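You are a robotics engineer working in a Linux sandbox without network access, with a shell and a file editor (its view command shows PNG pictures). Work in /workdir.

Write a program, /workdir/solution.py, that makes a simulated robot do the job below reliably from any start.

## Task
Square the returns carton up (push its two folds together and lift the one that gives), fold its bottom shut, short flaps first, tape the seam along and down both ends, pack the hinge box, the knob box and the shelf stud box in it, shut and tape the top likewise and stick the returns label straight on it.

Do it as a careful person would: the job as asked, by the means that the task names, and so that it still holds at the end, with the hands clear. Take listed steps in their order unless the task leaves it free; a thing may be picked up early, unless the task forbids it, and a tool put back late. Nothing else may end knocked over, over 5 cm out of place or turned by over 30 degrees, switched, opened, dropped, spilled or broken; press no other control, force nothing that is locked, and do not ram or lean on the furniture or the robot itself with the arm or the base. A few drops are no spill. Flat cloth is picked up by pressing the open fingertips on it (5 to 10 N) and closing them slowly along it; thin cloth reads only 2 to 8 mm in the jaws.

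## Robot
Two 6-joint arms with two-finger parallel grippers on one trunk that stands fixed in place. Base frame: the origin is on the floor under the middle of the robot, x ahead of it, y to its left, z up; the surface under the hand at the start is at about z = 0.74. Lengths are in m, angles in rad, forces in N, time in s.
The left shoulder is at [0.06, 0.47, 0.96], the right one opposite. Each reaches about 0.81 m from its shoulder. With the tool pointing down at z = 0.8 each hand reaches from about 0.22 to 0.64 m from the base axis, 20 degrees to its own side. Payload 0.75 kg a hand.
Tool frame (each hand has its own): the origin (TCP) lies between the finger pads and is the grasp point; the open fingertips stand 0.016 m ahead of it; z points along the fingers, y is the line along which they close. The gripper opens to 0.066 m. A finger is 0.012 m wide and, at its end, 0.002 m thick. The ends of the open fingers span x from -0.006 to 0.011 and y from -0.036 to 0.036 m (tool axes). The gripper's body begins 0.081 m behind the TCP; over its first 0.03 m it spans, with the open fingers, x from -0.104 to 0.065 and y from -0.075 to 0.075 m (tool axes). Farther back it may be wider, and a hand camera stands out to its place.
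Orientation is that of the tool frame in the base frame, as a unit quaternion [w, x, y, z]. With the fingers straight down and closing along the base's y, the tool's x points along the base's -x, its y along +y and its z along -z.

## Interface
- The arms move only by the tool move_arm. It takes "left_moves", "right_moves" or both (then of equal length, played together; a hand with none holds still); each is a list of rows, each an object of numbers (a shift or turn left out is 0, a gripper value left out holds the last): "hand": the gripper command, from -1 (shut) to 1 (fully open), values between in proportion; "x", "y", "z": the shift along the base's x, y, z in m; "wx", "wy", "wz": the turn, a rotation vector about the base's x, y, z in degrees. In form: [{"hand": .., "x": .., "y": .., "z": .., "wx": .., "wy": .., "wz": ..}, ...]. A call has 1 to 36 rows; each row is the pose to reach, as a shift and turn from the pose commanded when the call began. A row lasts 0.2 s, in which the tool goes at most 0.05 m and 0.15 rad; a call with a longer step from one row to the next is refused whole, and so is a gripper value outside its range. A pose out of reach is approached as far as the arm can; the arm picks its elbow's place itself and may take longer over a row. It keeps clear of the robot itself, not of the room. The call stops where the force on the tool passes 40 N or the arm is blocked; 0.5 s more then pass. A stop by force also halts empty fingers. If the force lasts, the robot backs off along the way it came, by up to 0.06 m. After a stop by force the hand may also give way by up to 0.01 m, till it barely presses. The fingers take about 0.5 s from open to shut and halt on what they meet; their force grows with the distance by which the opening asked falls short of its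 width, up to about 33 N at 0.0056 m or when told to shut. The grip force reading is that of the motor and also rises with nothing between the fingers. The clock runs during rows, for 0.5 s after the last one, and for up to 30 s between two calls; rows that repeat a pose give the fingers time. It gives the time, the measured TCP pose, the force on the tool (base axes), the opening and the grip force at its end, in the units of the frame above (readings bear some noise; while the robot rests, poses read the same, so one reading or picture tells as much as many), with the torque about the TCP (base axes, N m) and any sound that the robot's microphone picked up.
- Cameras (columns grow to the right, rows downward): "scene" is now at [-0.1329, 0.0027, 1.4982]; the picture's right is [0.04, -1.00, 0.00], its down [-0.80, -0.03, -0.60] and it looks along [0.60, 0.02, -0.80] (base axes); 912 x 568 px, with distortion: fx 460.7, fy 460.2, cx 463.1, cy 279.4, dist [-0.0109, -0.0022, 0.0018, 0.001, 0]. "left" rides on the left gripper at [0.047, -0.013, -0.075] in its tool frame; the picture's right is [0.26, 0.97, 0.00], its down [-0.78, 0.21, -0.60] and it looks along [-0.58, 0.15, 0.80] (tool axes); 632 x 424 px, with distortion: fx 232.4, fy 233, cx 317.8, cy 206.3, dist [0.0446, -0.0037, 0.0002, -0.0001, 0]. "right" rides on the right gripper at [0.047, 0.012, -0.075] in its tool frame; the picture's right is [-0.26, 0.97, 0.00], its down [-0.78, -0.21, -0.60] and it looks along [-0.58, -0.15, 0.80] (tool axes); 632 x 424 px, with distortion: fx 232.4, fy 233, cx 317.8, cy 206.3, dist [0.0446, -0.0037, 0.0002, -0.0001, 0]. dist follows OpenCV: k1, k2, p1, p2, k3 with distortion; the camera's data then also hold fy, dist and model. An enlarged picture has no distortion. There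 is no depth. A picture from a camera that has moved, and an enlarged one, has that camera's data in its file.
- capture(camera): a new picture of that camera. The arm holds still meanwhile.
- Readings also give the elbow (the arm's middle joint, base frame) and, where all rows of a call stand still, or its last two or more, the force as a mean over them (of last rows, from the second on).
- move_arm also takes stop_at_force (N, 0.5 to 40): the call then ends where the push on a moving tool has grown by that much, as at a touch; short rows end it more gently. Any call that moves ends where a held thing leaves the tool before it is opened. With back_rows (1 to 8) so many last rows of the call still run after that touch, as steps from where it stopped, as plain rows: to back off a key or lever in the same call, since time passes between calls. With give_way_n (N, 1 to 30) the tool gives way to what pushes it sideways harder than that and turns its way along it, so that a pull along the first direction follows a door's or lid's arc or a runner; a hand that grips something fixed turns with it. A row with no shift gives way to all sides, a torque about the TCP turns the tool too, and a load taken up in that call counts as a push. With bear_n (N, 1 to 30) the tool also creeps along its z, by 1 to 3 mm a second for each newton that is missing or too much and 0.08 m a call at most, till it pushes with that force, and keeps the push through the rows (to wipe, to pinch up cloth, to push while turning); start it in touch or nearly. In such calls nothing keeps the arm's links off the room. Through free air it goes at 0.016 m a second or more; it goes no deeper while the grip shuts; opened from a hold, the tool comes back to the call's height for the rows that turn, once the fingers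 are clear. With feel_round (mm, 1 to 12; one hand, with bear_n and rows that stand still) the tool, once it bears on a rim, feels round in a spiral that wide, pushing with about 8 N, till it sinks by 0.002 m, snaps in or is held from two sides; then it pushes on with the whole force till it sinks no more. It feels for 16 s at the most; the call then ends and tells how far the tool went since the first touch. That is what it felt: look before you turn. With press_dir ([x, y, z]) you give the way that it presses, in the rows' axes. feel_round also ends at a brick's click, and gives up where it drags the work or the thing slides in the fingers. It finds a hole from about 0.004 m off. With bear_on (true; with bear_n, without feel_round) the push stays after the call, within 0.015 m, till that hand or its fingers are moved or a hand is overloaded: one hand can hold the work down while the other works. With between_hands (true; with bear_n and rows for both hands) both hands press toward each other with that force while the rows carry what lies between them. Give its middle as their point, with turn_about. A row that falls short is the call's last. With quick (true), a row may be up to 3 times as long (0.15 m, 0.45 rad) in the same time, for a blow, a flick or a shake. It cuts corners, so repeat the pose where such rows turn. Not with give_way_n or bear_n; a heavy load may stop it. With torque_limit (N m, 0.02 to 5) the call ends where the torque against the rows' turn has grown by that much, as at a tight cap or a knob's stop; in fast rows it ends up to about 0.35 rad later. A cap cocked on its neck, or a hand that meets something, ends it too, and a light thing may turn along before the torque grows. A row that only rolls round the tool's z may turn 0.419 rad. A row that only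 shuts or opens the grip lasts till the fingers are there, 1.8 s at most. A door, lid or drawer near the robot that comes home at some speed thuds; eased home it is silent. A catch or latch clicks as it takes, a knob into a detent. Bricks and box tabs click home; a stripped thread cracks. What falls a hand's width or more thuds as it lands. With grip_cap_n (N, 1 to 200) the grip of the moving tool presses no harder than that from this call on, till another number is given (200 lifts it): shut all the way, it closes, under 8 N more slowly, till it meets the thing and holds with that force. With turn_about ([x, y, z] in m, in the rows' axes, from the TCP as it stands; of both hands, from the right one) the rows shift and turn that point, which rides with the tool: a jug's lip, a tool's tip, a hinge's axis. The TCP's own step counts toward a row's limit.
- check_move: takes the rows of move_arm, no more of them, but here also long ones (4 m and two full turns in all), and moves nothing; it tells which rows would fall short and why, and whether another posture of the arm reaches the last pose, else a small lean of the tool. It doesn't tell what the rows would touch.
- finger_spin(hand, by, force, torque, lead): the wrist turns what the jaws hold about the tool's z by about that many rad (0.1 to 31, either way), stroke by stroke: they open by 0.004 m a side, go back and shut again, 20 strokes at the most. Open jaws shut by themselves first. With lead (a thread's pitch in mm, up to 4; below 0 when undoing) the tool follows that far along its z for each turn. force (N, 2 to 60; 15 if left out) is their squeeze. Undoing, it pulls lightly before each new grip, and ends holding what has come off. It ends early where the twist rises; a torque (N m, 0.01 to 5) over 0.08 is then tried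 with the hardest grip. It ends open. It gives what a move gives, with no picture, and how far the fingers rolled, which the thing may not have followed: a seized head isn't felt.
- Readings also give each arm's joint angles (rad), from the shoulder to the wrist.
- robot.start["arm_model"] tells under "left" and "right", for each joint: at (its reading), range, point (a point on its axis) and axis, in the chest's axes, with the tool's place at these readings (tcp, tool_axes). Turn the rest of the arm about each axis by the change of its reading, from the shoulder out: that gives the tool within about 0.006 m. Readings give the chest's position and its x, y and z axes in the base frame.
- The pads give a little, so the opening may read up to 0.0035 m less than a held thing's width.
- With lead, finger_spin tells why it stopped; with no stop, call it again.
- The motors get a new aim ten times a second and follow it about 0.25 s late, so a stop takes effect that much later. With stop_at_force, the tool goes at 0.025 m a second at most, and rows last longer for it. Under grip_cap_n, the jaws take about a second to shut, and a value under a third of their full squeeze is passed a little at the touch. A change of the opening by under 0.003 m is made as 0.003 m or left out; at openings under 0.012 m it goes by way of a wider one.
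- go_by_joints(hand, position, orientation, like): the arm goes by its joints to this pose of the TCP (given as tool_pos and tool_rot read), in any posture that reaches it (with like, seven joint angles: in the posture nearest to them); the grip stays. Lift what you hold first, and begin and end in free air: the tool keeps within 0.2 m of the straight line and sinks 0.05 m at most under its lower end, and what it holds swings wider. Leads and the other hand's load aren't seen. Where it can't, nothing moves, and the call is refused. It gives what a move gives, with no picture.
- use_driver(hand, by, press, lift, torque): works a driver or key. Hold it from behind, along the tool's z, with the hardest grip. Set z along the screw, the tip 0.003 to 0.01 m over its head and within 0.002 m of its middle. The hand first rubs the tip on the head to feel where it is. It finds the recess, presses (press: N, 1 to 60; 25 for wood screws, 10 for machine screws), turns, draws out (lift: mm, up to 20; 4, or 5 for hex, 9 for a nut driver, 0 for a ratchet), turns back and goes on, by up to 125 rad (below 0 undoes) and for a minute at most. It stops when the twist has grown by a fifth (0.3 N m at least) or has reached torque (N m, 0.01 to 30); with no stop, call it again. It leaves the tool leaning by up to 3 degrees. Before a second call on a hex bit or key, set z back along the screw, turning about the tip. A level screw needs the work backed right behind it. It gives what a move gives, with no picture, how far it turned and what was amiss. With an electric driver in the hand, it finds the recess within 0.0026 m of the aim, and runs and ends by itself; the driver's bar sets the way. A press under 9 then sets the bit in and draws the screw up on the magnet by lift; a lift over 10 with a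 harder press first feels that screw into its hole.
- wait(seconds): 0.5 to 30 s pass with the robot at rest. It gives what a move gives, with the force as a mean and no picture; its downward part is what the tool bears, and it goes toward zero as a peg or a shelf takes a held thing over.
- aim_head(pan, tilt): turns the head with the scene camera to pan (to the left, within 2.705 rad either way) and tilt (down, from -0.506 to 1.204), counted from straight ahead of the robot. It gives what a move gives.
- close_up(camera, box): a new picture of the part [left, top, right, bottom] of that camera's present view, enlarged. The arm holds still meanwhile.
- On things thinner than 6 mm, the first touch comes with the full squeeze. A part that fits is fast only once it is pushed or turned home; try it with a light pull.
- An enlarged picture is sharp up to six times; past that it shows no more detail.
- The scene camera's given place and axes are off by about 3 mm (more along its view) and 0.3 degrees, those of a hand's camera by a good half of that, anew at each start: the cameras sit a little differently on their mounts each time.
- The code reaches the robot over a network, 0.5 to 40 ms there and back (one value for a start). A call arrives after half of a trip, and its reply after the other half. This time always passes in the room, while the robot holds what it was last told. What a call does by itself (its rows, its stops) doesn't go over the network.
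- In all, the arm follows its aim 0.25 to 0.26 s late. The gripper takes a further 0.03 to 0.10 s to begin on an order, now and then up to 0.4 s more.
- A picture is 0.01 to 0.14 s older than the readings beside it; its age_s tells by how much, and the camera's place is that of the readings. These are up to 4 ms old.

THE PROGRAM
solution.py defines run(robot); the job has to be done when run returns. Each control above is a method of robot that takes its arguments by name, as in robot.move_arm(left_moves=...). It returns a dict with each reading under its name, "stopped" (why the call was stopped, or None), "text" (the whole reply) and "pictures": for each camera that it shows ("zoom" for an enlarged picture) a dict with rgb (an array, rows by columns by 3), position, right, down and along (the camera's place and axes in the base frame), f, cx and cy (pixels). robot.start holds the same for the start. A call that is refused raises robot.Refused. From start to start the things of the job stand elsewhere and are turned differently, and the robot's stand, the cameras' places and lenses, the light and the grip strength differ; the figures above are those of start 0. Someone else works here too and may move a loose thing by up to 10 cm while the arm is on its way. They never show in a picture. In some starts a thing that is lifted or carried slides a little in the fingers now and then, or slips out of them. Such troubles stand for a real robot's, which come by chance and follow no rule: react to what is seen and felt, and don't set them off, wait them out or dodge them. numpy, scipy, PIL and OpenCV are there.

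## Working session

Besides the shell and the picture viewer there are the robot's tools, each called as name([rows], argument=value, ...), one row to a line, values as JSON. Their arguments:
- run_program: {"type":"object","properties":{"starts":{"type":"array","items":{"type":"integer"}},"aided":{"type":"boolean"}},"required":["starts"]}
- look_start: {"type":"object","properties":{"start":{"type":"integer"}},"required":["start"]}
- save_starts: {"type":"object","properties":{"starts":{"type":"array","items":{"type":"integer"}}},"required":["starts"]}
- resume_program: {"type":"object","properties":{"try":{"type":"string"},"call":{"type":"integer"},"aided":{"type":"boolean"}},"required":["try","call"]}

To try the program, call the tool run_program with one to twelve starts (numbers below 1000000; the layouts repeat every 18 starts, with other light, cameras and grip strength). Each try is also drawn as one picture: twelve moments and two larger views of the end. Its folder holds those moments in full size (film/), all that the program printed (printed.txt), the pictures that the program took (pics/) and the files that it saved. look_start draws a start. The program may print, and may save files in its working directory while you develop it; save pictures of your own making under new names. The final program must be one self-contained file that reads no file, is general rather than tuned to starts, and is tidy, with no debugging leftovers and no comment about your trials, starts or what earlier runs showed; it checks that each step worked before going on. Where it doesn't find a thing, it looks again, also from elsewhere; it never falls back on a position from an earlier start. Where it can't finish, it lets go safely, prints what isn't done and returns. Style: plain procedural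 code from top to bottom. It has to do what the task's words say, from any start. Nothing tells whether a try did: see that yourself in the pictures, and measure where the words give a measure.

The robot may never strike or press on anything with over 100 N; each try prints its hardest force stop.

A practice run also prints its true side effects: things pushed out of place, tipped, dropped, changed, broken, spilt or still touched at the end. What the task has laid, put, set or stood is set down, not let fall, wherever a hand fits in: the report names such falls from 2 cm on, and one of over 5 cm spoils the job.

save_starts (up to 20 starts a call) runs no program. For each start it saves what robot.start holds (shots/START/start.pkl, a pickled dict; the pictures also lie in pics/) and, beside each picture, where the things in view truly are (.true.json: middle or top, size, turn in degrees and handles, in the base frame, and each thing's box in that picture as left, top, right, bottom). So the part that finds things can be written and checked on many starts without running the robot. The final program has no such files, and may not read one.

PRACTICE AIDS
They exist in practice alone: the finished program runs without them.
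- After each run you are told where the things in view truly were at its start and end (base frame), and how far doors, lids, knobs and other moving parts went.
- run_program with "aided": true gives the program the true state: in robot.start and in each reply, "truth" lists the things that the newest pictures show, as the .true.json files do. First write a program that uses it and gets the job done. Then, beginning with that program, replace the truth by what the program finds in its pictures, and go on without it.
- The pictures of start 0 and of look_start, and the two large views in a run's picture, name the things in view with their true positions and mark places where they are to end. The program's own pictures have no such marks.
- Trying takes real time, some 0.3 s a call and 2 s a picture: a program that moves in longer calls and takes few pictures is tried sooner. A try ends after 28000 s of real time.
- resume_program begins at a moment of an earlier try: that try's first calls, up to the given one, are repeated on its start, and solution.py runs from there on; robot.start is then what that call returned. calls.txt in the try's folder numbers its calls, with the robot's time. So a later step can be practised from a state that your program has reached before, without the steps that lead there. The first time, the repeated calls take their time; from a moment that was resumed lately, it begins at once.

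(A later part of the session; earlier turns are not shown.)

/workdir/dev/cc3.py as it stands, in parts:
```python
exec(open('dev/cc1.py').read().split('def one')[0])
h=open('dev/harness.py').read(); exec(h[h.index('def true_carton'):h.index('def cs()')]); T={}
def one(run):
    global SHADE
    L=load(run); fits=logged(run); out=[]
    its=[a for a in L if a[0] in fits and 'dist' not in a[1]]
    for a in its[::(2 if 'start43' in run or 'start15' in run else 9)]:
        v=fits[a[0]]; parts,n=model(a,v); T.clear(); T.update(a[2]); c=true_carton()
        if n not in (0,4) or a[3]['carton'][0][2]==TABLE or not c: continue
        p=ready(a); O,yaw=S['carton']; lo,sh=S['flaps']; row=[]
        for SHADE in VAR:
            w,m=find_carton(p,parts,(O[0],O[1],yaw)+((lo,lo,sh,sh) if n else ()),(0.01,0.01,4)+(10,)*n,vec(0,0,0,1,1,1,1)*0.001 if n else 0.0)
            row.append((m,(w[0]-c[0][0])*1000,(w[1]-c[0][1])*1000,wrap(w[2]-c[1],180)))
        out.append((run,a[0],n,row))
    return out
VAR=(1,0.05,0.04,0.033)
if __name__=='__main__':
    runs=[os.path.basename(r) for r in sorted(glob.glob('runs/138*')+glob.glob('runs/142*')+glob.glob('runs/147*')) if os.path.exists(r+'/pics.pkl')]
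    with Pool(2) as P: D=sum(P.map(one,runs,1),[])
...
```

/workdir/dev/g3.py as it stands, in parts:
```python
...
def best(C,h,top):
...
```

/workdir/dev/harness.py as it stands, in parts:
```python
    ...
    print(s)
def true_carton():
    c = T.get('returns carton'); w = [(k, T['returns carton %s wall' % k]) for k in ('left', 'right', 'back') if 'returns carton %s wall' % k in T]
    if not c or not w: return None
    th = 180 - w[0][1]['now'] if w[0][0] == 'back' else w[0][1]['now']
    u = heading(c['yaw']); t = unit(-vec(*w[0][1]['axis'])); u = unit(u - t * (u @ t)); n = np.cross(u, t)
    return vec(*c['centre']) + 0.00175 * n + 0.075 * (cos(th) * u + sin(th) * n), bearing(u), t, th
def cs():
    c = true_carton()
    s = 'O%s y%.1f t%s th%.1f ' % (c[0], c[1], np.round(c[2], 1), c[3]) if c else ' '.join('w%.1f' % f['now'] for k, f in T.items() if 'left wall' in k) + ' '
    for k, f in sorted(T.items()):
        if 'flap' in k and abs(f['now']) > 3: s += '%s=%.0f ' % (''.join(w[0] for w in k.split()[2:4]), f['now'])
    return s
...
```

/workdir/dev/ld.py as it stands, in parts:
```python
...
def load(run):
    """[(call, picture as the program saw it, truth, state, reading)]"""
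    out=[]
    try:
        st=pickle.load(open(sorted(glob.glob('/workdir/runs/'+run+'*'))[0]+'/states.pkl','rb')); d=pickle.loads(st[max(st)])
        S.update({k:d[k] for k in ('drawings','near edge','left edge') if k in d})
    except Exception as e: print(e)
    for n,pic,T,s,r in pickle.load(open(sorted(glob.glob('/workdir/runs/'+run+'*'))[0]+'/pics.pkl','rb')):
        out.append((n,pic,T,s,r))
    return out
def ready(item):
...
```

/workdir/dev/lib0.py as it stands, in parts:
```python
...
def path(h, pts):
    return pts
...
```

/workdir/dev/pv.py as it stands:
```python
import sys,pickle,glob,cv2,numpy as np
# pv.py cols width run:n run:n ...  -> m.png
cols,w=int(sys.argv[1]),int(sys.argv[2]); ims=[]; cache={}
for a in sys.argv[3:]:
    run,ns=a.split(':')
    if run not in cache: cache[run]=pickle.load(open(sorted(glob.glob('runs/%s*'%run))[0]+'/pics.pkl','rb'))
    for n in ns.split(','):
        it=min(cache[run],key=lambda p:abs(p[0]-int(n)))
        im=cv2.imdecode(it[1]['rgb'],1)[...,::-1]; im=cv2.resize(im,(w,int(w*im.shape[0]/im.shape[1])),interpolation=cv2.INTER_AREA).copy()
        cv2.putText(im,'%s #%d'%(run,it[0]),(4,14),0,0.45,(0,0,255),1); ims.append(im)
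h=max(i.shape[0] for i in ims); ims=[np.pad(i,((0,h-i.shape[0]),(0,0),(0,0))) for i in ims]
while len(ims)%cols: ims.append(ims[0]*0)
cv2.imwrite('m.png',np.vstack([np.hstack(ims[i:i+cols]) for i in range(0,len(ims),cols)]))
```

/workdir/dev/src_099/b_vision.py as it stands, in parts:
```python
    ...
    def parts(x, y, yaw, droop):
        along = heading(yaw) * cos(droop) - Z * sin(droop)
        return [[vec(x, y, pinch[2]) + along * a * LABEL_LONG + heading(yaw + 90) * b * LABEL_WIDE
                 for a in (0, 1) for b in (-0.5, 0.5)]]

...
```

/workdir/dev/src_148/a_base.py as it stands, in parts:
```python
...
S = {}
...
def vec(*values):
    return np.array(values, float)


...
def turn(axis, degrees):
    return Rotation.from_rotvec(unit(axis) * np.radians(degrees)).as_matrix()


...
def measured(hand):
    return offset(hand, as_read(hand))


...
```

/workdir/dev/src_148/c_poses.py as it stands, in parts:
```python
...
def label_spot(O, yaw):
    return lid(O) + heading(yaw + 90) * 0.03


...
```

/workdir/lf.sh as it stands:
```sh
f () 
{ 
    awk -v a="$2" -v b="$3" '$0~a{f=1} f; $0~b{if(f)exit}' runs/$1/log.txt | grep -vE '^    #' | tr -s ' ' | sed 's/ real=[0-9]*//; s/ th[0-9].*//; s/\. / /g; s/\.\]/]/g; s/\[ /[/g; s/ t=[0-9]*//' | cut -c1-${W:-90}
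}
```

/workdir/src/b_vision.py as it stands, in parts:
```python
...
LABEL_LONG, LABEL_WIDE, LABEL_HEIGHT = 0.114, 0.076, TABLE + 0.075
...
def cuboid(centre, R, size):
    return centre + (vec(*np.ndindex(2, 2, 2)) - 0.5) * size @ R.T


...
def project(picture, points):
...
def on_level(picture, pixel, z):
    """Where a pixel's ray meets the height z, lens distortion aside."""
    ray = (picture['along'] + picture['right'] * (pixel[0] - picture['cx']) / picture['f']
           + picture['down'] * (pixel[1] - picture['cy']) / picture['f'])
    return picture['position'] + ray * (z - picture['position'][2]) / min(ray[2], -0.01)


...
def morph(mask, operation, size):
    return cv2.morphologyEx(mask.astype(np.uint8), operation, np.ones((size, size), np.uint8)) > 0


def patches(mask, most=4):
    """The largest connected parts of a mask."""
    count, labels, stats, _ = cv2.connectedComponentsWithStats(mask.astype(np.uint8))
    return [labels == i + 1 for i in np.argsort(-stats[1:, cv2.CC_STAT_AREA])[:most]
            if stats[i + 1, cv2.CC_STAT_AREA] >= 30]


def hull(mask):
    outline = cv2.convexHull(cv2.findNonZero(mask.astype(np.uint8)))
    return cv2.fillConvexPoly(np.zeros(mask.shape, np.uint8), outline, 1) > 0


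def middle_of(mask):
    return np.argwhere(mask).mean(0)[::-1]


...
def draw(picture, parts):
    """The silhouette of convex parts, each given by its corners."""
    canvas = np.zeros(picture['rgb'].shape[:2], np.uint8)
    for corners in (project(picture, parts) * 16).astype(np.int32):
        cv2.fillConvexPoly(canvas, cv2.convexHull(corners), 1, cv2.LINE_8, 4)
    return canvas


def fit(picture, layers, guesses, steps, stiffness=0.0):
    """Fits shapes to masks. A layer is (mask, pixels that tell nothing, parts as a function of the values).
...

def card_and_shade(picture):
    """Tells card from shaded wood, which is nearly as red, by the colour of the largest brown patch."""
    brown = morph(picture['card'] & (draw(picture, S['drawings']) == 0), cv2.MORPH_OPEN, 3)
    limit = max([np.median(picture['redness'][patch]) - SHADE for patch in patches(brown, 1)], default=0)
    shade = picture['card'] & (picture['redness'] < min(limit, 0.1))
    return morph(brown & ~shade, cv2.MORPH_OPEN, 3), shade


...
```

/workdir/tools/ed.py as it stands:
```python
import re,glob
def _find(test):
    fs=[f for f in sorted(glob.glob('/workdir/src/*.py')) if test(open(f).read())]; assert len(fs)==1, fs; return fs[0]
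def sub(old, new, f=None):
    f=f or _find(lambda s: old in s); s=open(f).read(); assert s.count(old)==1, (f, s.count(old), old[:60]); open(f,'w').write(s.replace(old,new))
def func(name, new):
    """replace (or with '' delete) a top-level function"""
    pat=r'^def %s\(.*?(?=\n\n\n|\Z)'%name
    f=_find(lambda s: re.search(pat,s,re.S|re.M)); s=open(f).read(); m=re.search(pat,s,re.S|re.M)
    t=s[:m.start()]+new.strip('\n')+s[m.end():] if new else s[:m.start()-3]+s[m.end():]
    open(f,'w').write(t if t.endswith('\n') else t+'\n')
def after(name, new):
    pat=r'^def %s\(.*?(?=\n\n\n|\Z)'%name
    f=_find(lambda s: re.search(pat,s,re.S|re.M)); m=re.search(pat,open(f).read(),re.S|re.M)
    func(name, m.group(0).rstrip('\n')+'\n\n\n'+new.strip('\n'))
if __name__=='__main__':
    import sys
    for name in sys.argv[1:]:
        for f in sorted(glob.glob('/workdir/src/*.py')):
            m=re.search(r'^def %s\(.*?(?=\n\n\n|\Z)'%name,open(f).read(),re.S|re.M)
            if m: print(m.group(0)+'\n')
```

View /workdir/m.png

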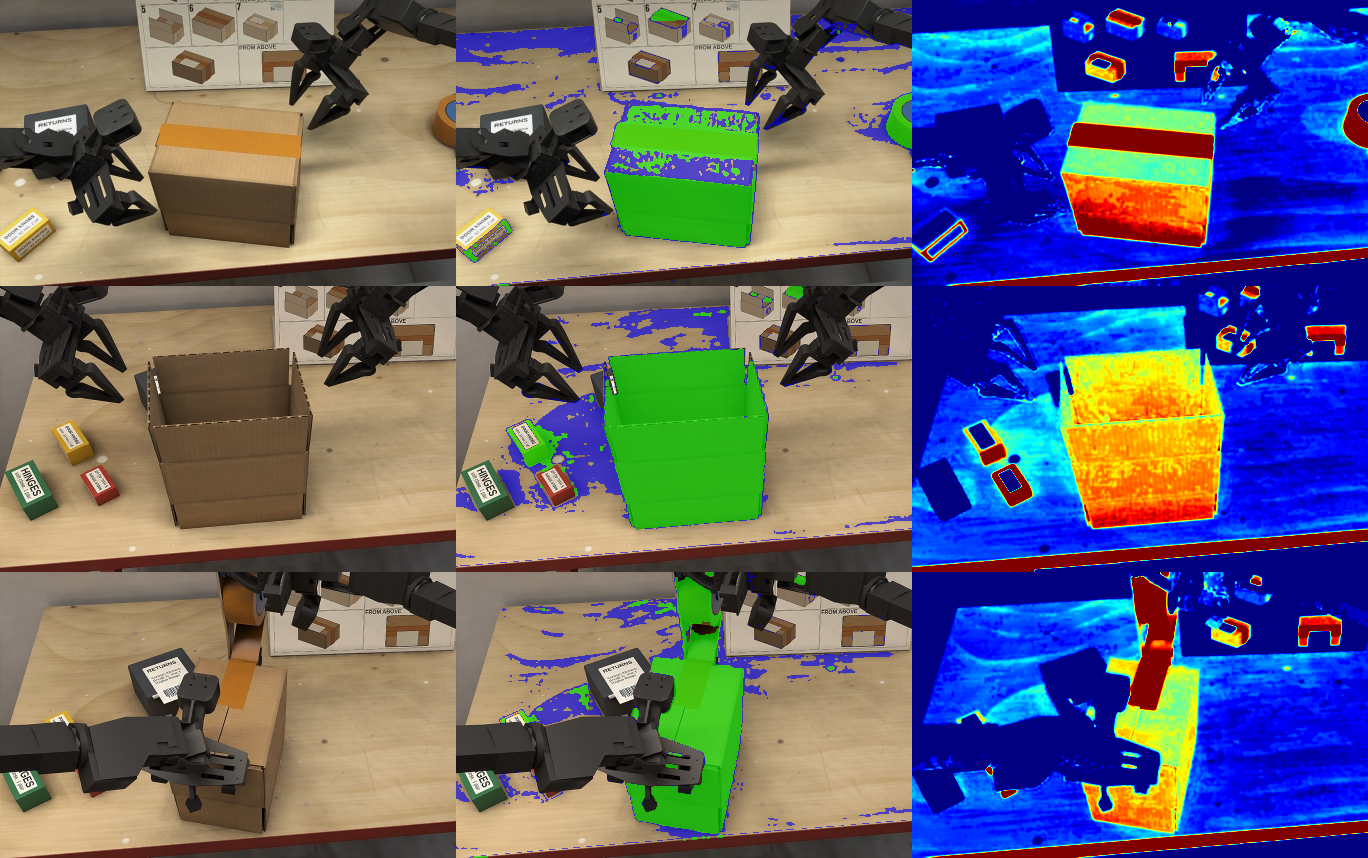

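```bash
cd /workdir && PYTHONPATH=tools python3 - <<'P'
from ed import *
func('card_and_shade','')
func('find_carton','''def fit_carton(picture, least_red, parts, guess, steps, stiffness):
    """Fits the carton to the card in view; the first values are x, y and yaw. A yaw far off the guess has to fit better."""
    shade = picture['card'] & (picture['redness'] < least_red)
    card = patches(morph(picture['card'] & ~shade & (draw(picture, S['drawings']) == 0), cv2.MORPH_OPEN, 3), 6)
    near = morph(draw(picture, parts(*guess)), cv2.MORPH_DILATE, 9)
    card = [mask for i, mask in enumerate(card) if i == 0 or near[mask].mean() > 0.7]
    if not card:
        return vec(*guess), 0
    card = np.any(card, axis=0)
    shift = on_level(picture, middle_of(card), 0.83) - on_level(picture, middle_of(near), 0.83) if near.any() else 0 * X
    layers = [(card, ~(picture['wood'] | shade | picture['white'] & ~hull(card)), parts)]
    turned = lambda yaws: [(guess[0] + shift[0] * k, guess[1] + shift[1] * k, guess[2] + yaw, *guess[3:])
                           for yaw in yaws for k in (0.5, 1)]
    found = fit(picture, layers, [guess] + turned((0, -15, 15)), steps, stiffness)
    if found[1] < 0.93:
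        other = fit(picture, layers, turned((-30, 30, -45, 45, -60, 60, -75, 75, 90)), steps, stiffness)
        return other if other[1] > found[1] + 0.02 else found
    return found


def find_carton(picture, parts, guess, steps, stiffness=0.0):
    """Shaded wood may be nearly as red as card, so the line between them is drawn where the carton fits best."""
    found = []
    for least_red in (0.05, 0.068, 0.086):
        if not found or found[-1][1] < 0.95:
            found.append(fit_carton(picture, least_red, parts, guess, steps, stiffness))
    return max(found, key=lambda one: one[1])
''')
P
python3 - <<'P'
s=open('/workdir/dev/cc3.py').read()
s=s.replace("w,m=find_carton(p,parts,","w,m=(find_carton if SHADE else lambda p,*a: fit_carton(p,0.05,*a))(p,parts,").replace("VAR=(1,0.05,0.04,0.033)","VAR=(0,1)").replace("or not c: continue","or not c or (n==0)!=(min(a[3]['flaps'])>=90): continue")
open('/workdir/dev/cc3.py','w').write(s)
P
time OMP_NUM_THREADS=1 python3 dev/cc3.py; grep -n "'wood'\]\|'card'\]" src/*.py | cut -c1-170; grep -h -A3 "MARK 0" runs/147_start43/log.txt | cut -c1-150; grep -i "calib\|tips" runs/147_start43/log.txt | head
```

```text
43 12
   0 match [0.586 0.591 0.611 0.66 ] pos [ 7.4  8.6 12.3] yaw [0.4 1.1 1.3]
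   1 match [0.862 0.876 0.929 0.968] pos [8.2 9.3 9.7] yaw [0.8 1.2 1.3]
15 25
   0 match [0.884 0.884 0.892 0.971] pos [2.  3.7 4.3] yaw [0.7 1.8 2.6]
   1 match [0.892 0.892 0.909 0.971] pos [2.  3.7 4.3] yaw [0.7 2.1 2.6]
rest 226
   0 match [0.757 0.821 0.907 0.97 ] pos [ 2.4  5.8 84.8] yaw [ 0.5  1.1 12.5]
   1 match [0.757 0.822 0.911 0.97 ] pos [ 2.4  5.7 85.1] yaw [ 0.5  1.1 12.7]
src/b_vision.py:299:    for face, colour, head, lift, hidden in ((1, 'blue', 'hub', 0.054, False), (-1, 'orange', 'tape', 0.025, ~picture['wood'])):
src/b_vision.py:341:        tape, card = (sample(picture, mask, points).sum() for mask in (picture['orange'], picture['card'] & ~picture['orange']))
src/b_vision.py:352:    wood = patches(morph(sample(picture, picture['wood'] | picture['card'], grid) > 0.5, cv2.MORPH_OPEN, 5), 1)
src/b_vision.py:371:            drawings = (grid[sheet & (sample(picture, picture['card'], grid) > 0.5)][:, None]
src/b_vision.py:378:    shade = picture['card'] & (picture['redness'] < least_red)
src/b_vision.py:379:    card = patches(morph(picture['card'] & ~shade & (draw(picture, S['drawings']) == 0), cv2.MORPH_OPEN, 3), 6)
src/b_vision.py:386:    layers = [(card, ~(picture['wood'] | shade | picture['white'] & ~hull(card)), parts)]
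src/e_find.py:147:    card = search('the carton', lambda picture: patches(morph(picture['card'], cv2.MORPH_OPEN, 3), 1))[0]
   calibration eye [ 2. -0.  0.] [0.2 0.1 0. ] [ 0.4  0.1 -0.1 -1.9 -0.9  0.7] [ 0.1  0.2  0.1 -1.3 -0.2  1.5]
real	0m47.896s
user	1m29.485s
sys	0m0.833s
```

```bash
cd /workdir; python3 - <<'P'
import pickle,numpy as np
np.set_printoptions(precision=2,suppress=True,linewidth=190)
D=pickle.load(open('/workdir/dev/cc3.pkl','rb'))
for d in sorted(D,key=lambda d:-np.hypot(*d[3][1][1:3]))[:4]: print(d[:3],np.array(d[3])[:,0],np.array(d[3])[1,1:].round())
for d in sorted(D,key=lambda d:d[3][1][0])[:5]: print(d[:3],np.array(d[3])[:,0],np.array(d[3])[1,1:].round())
P
. ./lf.sh; W=150 f 147_start35 'MARK 13[0-9][0-9] (arrange|take_label)' 'Stopped' | tail -30;  python3 - <<'P'
exec(open('/workdir/dev/ld.py').read())
L=load('147_start35')
for i in L:
    if i[0]>1325:
        t=i[2].get('returns label'); print(i[0],t and (np.round(t['centre'],3),round(t['yaw'])), end='; ')
P
```

```text
('142_start34', 361, 4) [0.82 0.83] [-85.   7. -13.]
('138_start7', 854, 4) [0.89 0.91] [ 8. -7. -2.]
('138_start7', 1019, 0) [0.93 0.93] [ 9. -4. -0.]
('147_start43', 448, 0) [0.59 0.93] [ 9. -5.  0.]
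('147_start12', 1304, 0) [0.76 0.76] [-1. -1.  0.]
('147_start40', 1315, 0) [0.76 0.77] [-0. -1. -0.]
('147_start55', 410, 0) [0.8 0.8] [ 1. -2. -1.]
('142_start27', 608, 0) [0.8 0.8] [-0.  1.  0.]
('147_start46', 502, 0) [0.82 0.82] [ 2.  0. -1.]
MARK 1303 arrange O[0.427 0.044 0.792] y162.0 t[-0 -0 1]
 carton #1305 [0.428 0.045] -16.6 [] m0.97 
 tape #1306 ########## near wall True
MARK 1306 tape_seam 
 label [0.631 0.173] 2 err [-4 -0] 0.3
 carton #1309 [0.428 0.045] -16.6 [] m0.97 
 choose to_turn [0.44 0 ] 0 18
 choose to_label [0.42 0.01] -20 26
 carton #1312 [0.428 0.045] -16.7 [] m0.97 err [1 2] 1.3
 stroke -> [0.42 0.01] -20
 carton #1323 [0.421 0.011] -17.0 [] m0.97 err [1 1] 1.0
MARK 1323 arrange O[0.42 0.01 0.792] y162.0 t[-0 -0 1]
MARK 1333 take_label O[0.42 0.01 0.792] y162.0 t[-0 -0 1]
 carton #1334 [0.421 0.012] -17.6 [] m0.94 err [1 3] 0.4
 stuck (array([2., 38., 0]), np.float64(1.4))
 label at [5 41 4] 2 0 [0.845, 0.858]
 stuck (array([8., 50., 0]), np.float64(-30.8))
 label at [39 43 23] 2 46 [0.845, 0.895]
 carton #1409 [0.386 -0.001] -14.4 [] m0.95 
 stuck (array([40., 11., 0]), np.float64(29.8))
 label at [42 11 -2] 29 0 [0.845, 0.845]
Stopped, because the label has gone on crooked Not done: labelling it.
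1333 (array([0.43 , 0.046, 0.903]), -106); 1334 (array([0.43 , 0.046, 0.903]), -106); 1336 (array([0.437, 0.047, 0.851]), -106); 1338 (array([0.44 , 0.039, 0.87 ]), -107); 1409 (array([ 0.429, -0.001,  0.845]), -75); 1410 (array([ 0.429, -0.001,  0.845]), -75); 
```

```bash
cd /workdir && python3 dev/pv.py 3 500 147_start35:1336,1338,1410; python3 tools/ed.py label_masks find_label find_laid_label; grep -n "^LABEL" src/*.py; grep -h -A1 "stuck (" runs/138*/log.txt runs/14[27]*/log.txt | grep -v "^--" | sed 's/array//; s/np.float64//; s/\. *,/,/g; s/\[0.8.*//' | paste - - | tr -s ' \t' ' ' | awk '{printf "%s%s",$0,(NR%2?" |":"\n")}'
```

```text
def label_masks(picture):
    """White patches that dark surrounds."""
    around = morph(picture['dark'], cv2.MORPH_DILATE, 7)
    return [mask for mask in patches(morph(picture['white'], cv2.MORPH_OPEN, 4), 16)
            if np.mean(around[morph(hull(mask), cv2.MORPH_GRADIENT, 3)]) > 0.6]

def find_label(picture):
    """The label on its feeder: its middle, and the heading from its free end to the other."""
    return find_cuboid(picture, label_masks(picture), False, vec(LABEL_LONG, LABEL_WIDE, 0), LABEL_HEIGHT)

def find_laid_label(picture, spot):
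    """The label that lies on the carton around a spot: its middle and its heading."""
    near = draw(picture, [cuboid(spot, np.eye(3), vec(0.16, 0.16, 0))]) > 0
    paper = [mask for mask in patches(morph(picture['white'], cv2.MORPH_OPEN, 3), 8) if near[mask].mean() > 0.6]
    return paper and find_cuboid(picture, [np.any(paper, axis=0)] + paper, picture['dark'], vec(LABEL_LONG, LABEL_WIDE, 0), spot[2])

src/b_vision.py:10:LABEL_LONG, LABEL_WIDE, LABEL_HEIGHT = 0.114, 0.076, TABLE + 0.075
 stuck (([ 0, 37, 0.]), (2.3)) label at [ 4. 38. 4.] 3 0  | stuck (([ 1, 37, 0.]), (2.5)) label at [ 1. 38. -1.] 2 0 
 stuck (([ 2, 35, 0.]), (1.3)) label at [ 4. 34. 4.] 2 2  | stuck (([ 1, 35, 0.]), (1.7)) label at [ 2. 35. -1.] 2 0 
 stuck (([ 3, 32, 0.]), (-0.4)) label at [ 4. 32. 7.] 1 5  | stuck (([ 2, 31, 0.]), (0.7)) label at [ 1. 31. -2.] 0 0 
 stuck (([ 1, 29, 0.]), (-0.6)) label at [ 3. 29. 5.] 1 2  | stuck (([ 1, 29, 0.]), (0.1)) label at [ 5. 29. -2.] 0 0 
 stuck (([-1, 36, 0.]), (-2.0)) label at [ 1. 34. 8.] 1 8  | stuck (([-3, 34, 0.]), (0.2)) label at [-0. 34. -2.] 0 0 
 stuck (([ 2, 48, 0.]), (12.6)) label at [ 4. 50. 5.] 13 1  | stuck (([19, 31, 0.]), (-1.0)) label at [24. 34. -2.] -2 0 
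 stuck (([-0, 30, 0.]), (0.5)) label at [ 2. 30. 5.] 1 1  | stuck (([-1, 29, 0.]), (1.4)) label at [-7. 28. -2.] 1 0 
 stuck (([-4, 35, 0.]), (-2.3)) label at [-5. 45. 12.] 1 15  | stuck (([-10, 45, 0.]), (2.4)) label at [-16. 46. -2.] 2 0 
 stuck (([-0, 35, 0.]), (-4.5)) label at [ 3. 33. 10.] -1 12  | stuck (([-1, 32, 0.]), (3.2)) label at [19. 31. 8.] 5 9 
 stuck (([17, 31, 0.]), (3.7)) label at [18. 31. -1.] 3 0  | stuck (([ 5, 31, 0.]), (2.3)) label at [ 9. 32. 5.] 2 2 
 stuck (([ 4, 31, 0.]), (2.6)) label at [ 7. 31. -2.] 2 0  | stuck (([ 2, 35, 0.]), (-8.8)) label at [ 6. 32. 10.] -4 12 
 stuck (([ 1, 27, 0.]), (3.0)) label at [ 5. 28. 9.] 5 10  | stuck (([ 5, 29, 0.]), (-6.4)) label at [ 6. 29. 5.] -6 3 
 stuck (([ 6, 33, 0.]), (0.8)) label at [ 4. 34. 5.] 1 3  | stuck (([ 3, 34, 0.]), (1.0)) label at [ 6. 37. -1.] 1 0 
 stuck (([ 6, 27, 0.]), (-1.7)) label at [ 9. 29. 5.] -1 1  | stuck (([ 6, 27, 0.]), (-1.3)) label at [ 5. 29. -1.] -1 0 
 stuck (([ 4, 30, 0.]), (0.3)) label at [ 6. 30. 4.] 0 0  | stuck (([ 3, 30, 0.]), (0.1)) label at [-1. 31. -2.] 0 0 
 stuck (([ 4, 35, 0.]), (1.7)) label at [ 5. 36. 6.] 2 3  | stuck (([ 0, 36, 0.]), (2.6)) label at [ 4. 39. -2.] 3 0 
 stuck (([10, 31, 0.]), (1.3)) label at [14. 32. 4.] 1 0  | stuck (([ 9, 31, 0.]), (1.7)) label at [ 7. 30. -2.] 2 0 
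 stuck (([ 4, 29, 0.]), (0.7)) label at [ 6. 31. 6.] 1 4  | stuck (([ 3, 30, 0.]), (1.0)) label at [ 5. 34. -2.] 1 0 
 stuck (([-1, 37, 0.]), (0.5)) label at [ 0. 38. 4.] 1 2  | stuck (([19, 37, 0.]), (0.9)) label at [17. 41. -2.] 1 0 
 stuck (([ 2, 38, 0.]), (1.4)) label at [ 5. 41. 4.] 2 0  | stuck (([ 8, 50, 0.]), (-30.8)) label at [39. 43. 23.] 2 46 
 stuck (([40, 11, 0.]), (29.8)) label at [42. 11. -2.] 29 0  | stuck (([ 0, 36, 0.]), (-1.4)) label at [ 3. 37. 4.] -1 0 
 stuck (([-1, 36, 0.]), (-1.2)) label at [ 3. 38. -2.] -1 0  | stuck (([ 6, 33, 0.]), (2.8)) label at [ 8. 35. 5.] 3 1 
 stuck (([ 5, 34, 0.]), (2.5)) label at [ 9. 34. -2.] 3 0  | stuck (([ 5, 24, 0.]), (0.6)) label at [ 9. 27. 4.] 0 0 
 stuck (([ 4, 25, 0.]), (0.3)) label at [ 5. 28. -2.] 1 0  |
```

View /workdir/m.png

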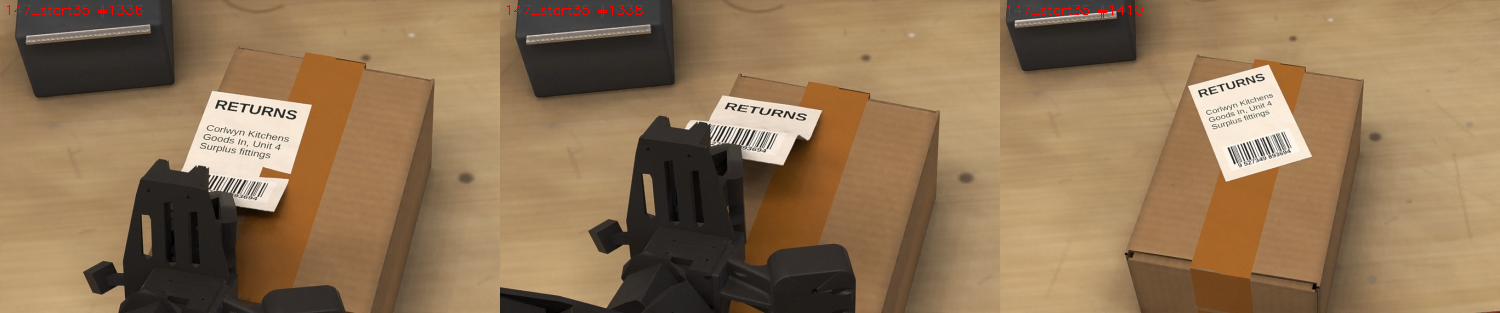

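```bash
cd /workdir && cat > dev/lb1.py <<'P'
exec(open('dev/ld.py').read())
import os
h=open('dev/harness.py').read(); exec(h[h.index('def true_carton'):h.index('def cs()')]); T={}
out=[]
for r in sorted(glob.glob('runs/138*')+glob.glob('runs/142*')+glob.glob('runs/147*')):
    if not os.path.exists(r+'/pics.pkl'): continue
    m=re.findall(r'MARK (\d+) take_label',open(r+'/log.txt').read())
    if not m: continue
    n=int(m[-1]); L=load(os.path.basename(r)); its=[i for i in L if n<=i[0]<=n+3]
    out.append((os.path.basename(r),its))
pickle.dump(out,open('dev/lb.pkl','wb'))
P
python3 dev/lb1.py; cat > /tmp/a.py <<'P'
exec(open('dev/ld.py').read())
D=pickle.load(open('dev/lb.pkl','rb')); ims=[]
for r,its in D:
    it=its[1]; p=ready(it); t=it[2].get('returns label'); P,R,_=measured('left')
    c=project(p,P+R[:,2]*0.04).astype(int); im=p['rgb'][max(c[1]-70,0):,max(c[0]-70,0):][:140,:140].copy(); cv2.putText(im,r[:3]+r[9:],(2,12),0,0.4,(255,0,0)); ims.append(cv2.resize(im,(175,175)))
    if r==D[0][0]: print(t)
while len(ims)%8: ims.append(ims[0]*0)
cv2.imwrite('m.png',np.vstack([np.hstack(ims[i:i+8]) for i in range(0,len(ims),8)])[...,::-1])
P
python3 /tmp/a.py; python3 tools/ed.py find_cuboid to_label; grep -n "label at" dev/harness.py | cut -c1-500
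```

```text
{'name': 'returns label', 'centre': [0.427, -0.004, 0.851], 'size': [0.076, 0.114, 0.0], 'yaw': -106.0, 'tilt': 0, 'foot_top_z': [0.845, 0.858]}
def find_cuboid(picture, candidates, hidden, size, z):
    """Middle and yaw of the level cuboid that fits one of the masks; None if none fits."""
    parts = lambda x, y, yaw: [cuboid(vec(x, y, z), turn(Z, yaw), size)]
    for mask in map(hull, candidates):
        x, y, _ = on_level(picture, middle_of(mask), z)
        if on_table((x, y)) and 0.45 < mask.sum() / max(draw(picture, parts(x, y, 45)).sum(), 1) < 1.6:
            values, match = fit(picture, [(mask, hidden, parts)],
                                [(x, y, yaw) for yaw in range(-90, 90, 12)], (0.005, 0.005, 8))
            if match > 0.7:
                return vec(values[0], values[1], z), wrap(values[2], 180)

def to_label(yaw):
    spot, u = label_spot(TOP, yaw), heading(yaw)
    return ([holding_label(spot - u * back + Z * above, yaw, 20, -1) for back, above in ((0.055, 0.08), (0.085, 0.01))],
            [dabbing(spot + u * along, yaw) for along in (-0.04, 0.05)], footprint(yaw), 0.085, *label_ways())

165:    t and print("   label at", np.round((vec(*t["centre"])-lid(O))@turn(Z,yaw)*1000), round(t["yaw"]+90-yaw), t["tilt"], t["foot_top_z"])
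```

View /workdir/m.png

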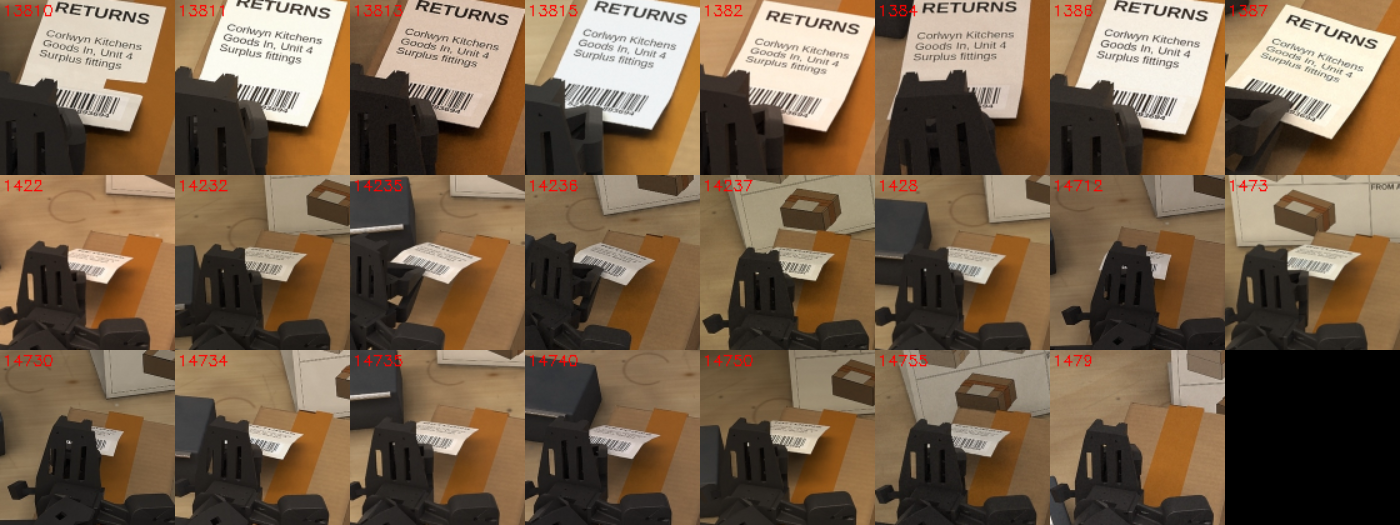

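```bash
cd /workdir && PYTHONPATH=tools python3 - <<'P'
from ed import *
func('find_laid_label','''def paper_near(picture, spot, size):
    """The white patches that lie mostly within a level square around a spot."""
    near = draw(picture, [cuboid(spot, np.eye(3), vec(size, size, 0))]) > 0
    return [mask for mask in patches(morph(picture['white'], cv2.MORPH_OPEN, 3), 8) if near[mask].mean() > 0.6]


def find_laid_label(picture, spot, yaw, lifted=0.0):
    """Middle and heading of the label that lies on the carton around a spot, with its near end lifted by some."""
    strip = np.array([[(LABEL_LONG * along, LABEL_WIDE * across, lifted * (along < 0)) for along in ends for across in (-0.5, 0.5)]
                      for ends in ((-0.5, 0), (0, 0.5))])
    parts = lambda x, y, yaw: strip @ turn(Z, yaw).T + (x, y, spot[2])
    paper = paper_near(picture, spot, 0.16)
    for mask in map(hull, paper and [np.any(paper, axis=0)] + paper):
        x, y, _ = on_level(picture, middle_of(mask), spot[2])
        (x, y, lies), match = fit(picture, [(mask & ~picture['card'], picture['dark'], parts)],
                                  [(x, y, yaw + off) for off in range(-60, 61, 12)], (0.005, 0.005, 8))
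        if match > 0.7 and mask.sum() > 0.4 * draw(picture, parts(x, y, lies)).sum():
            return vec(x, y, spot[2]), lies
''')
P
cat > dev/lb2.py <<'P'
exec(open('dev/ld.py').read())
D=pickle.load(open('dev/lb.pkl','rb'))
for r,its in D:
    s=r
    for it in its:
        if 'dist' in it[1]: continue
        p=ready(it); t=it[2].get('returns label'); P,R,_=measured('left'); O,yaw=S['carton']; spot=label_spot(O,yaw); up=P[2]-spot[2]
        size=p['rgb'].shape[0]/p['f']*((spot-p['position'])@p['along'])
        if up>0.05 and size>0.4:
            pp=paper_near(p,P+R[:,2]*0.04,0.1); sq=draw(p,[cuboid(P,np.eye(3),vec(.1,.1,0))]).sum(); s+=' hover %.2f'%(sum(m.sum() for m in pp)/sq)
        if up<0.05 and size<0.3 and t:
            f=find_laid_label(p,spot,yaw,up)
            s+=' up %.0f top %.0f tilt %d '%(up*1000,(t['foot_top_z'][1]-.845)*1000,t['tilt'])+(str(np.round((f[0]-t['centre'])@turn(Z,yaw)*1000)[:2])+' %.1f'%(f[1]-t['yaw']-90) if f else 'none')+' tcp '+str(np.round((P-spot)@turn(Z,yaw)*1000)[:2])+' lab '+str(np.round((t['centre']-spot)@turn(Z,yaw)*1000)[:2])
    print(' '.join(s.split()))
P
python3 dev/lb2.py
```

```text
138_start10 up 14 top 13 tilt 0 [-1. -1.] -0.1 tcp [-56. 1.] lab [2. 7.]
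138_start11 up 10 top 13 tilt 2 [-1. -0.] 0.6 tcp [-57. 2.] lab [3. 4.]
138_start13 up 13 top 17 tilt 5 [1. 2.] 0.1 tcp [-55. -1.] lab [ 1. -1.]
138_start15 up 12 top 15 tilt 2 [-4. -0.] 0.7 tcp [-55. -2.] lab [ 5. -1.]
138_start2 up 20 top 20 tilt 8 [-3. -0.] -0.4 tcp [-57. 1.] lab [1. 4.]
138_start4 up 12 top 14 tilt 1 [-5. -4.] 1.3 tcp [-55. 2.] lab [ 7. 22.]
138_start6 up 14 top 15 tilt 1 [6. 1.] 0.6 tcp [-56. -1.] lab [-6. -2.]
138_start7 up 25 top 29 tilt 15 [7. 1.] -1.7 tcp [-55. -0.] lab [-10. 2.]
142_start2 hover 0.22 up 22 top 24 tilt 12 [-3. 1.] -0.3 tcp [-56. -1.] lab [2. 2.]
142_start32 hover 0.22 up 12 top 15 tilt 2 [-2. -0.] 0.6 tcp [-54. -2.] lab [7. 1.]
142_start35 hover 0.31 up 20 top 25 tilt 12 [-3. 1.] 0.4 tcp [-56. 1.] lab [ 5. -0.]
142_start36 hover 0.28 up 13 top 15 tilt 3 [-3. -3.] 1.4 tcp [-54. 1.] lab [8. 1.]
142_start37 hover 0.20 up 13 top 14 tilt 1 [ 0. -2.] -0.1 tcp [-54. -1.] lab [ 6. -1.]
142_start8 hover 0.21 up 11 top 13 tilt 0 [ 3. -1.] 0.4 tcp [-53. -1.] lab [1. 1.]
147_start12 hover 0.07 up 13 top 16 tilt 3 [-3. -3.] -0.1 tcp [-55. 1.] lab [7. 8.]
147_start3 hover 0.00 up 13 top 12 tilt 0 [2. 2.] 1.1 tcp [-54. -2.] lab [ 9. -1.]
147_start30 hover 0.09 up 13 top 16 tilt 4 [-3. -3.] -0.2 tcp [-53. -4.] lab [7. 3.]
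147_start34 hover 0.18 up 11 top 13 tilt 2 [ 1. -3.] 0.5 tcp [-56. 3.] lab [-3. 10.]
147_start35 hover 0.22 up 9 top 13 tilt 0 [-3. -0.] 0.4 tcp [-56. 1.] lab [5. 8.]
147_start40 hover 0.21 up 12 top 13 tilt 0 [-3. -3.] 0.4 tcp [-57. 5.] lab [3. 9.]
147_start50 hover 0.21 up 12 top 14 tilt 1 [-4. -1.] 0.5 tcp [-53. -2.] lab [10. 4.]
147_start55 hover 0.21 up 11 top 13 tilt 0 [-2. -3.] 0.5 tcp [-54. -3.] lab [ 7. -3.]
147_start9 hover 0.00 up 14 top -29 tilt 0 none tcp [-57. -0.] lab [-120. 124.]
```

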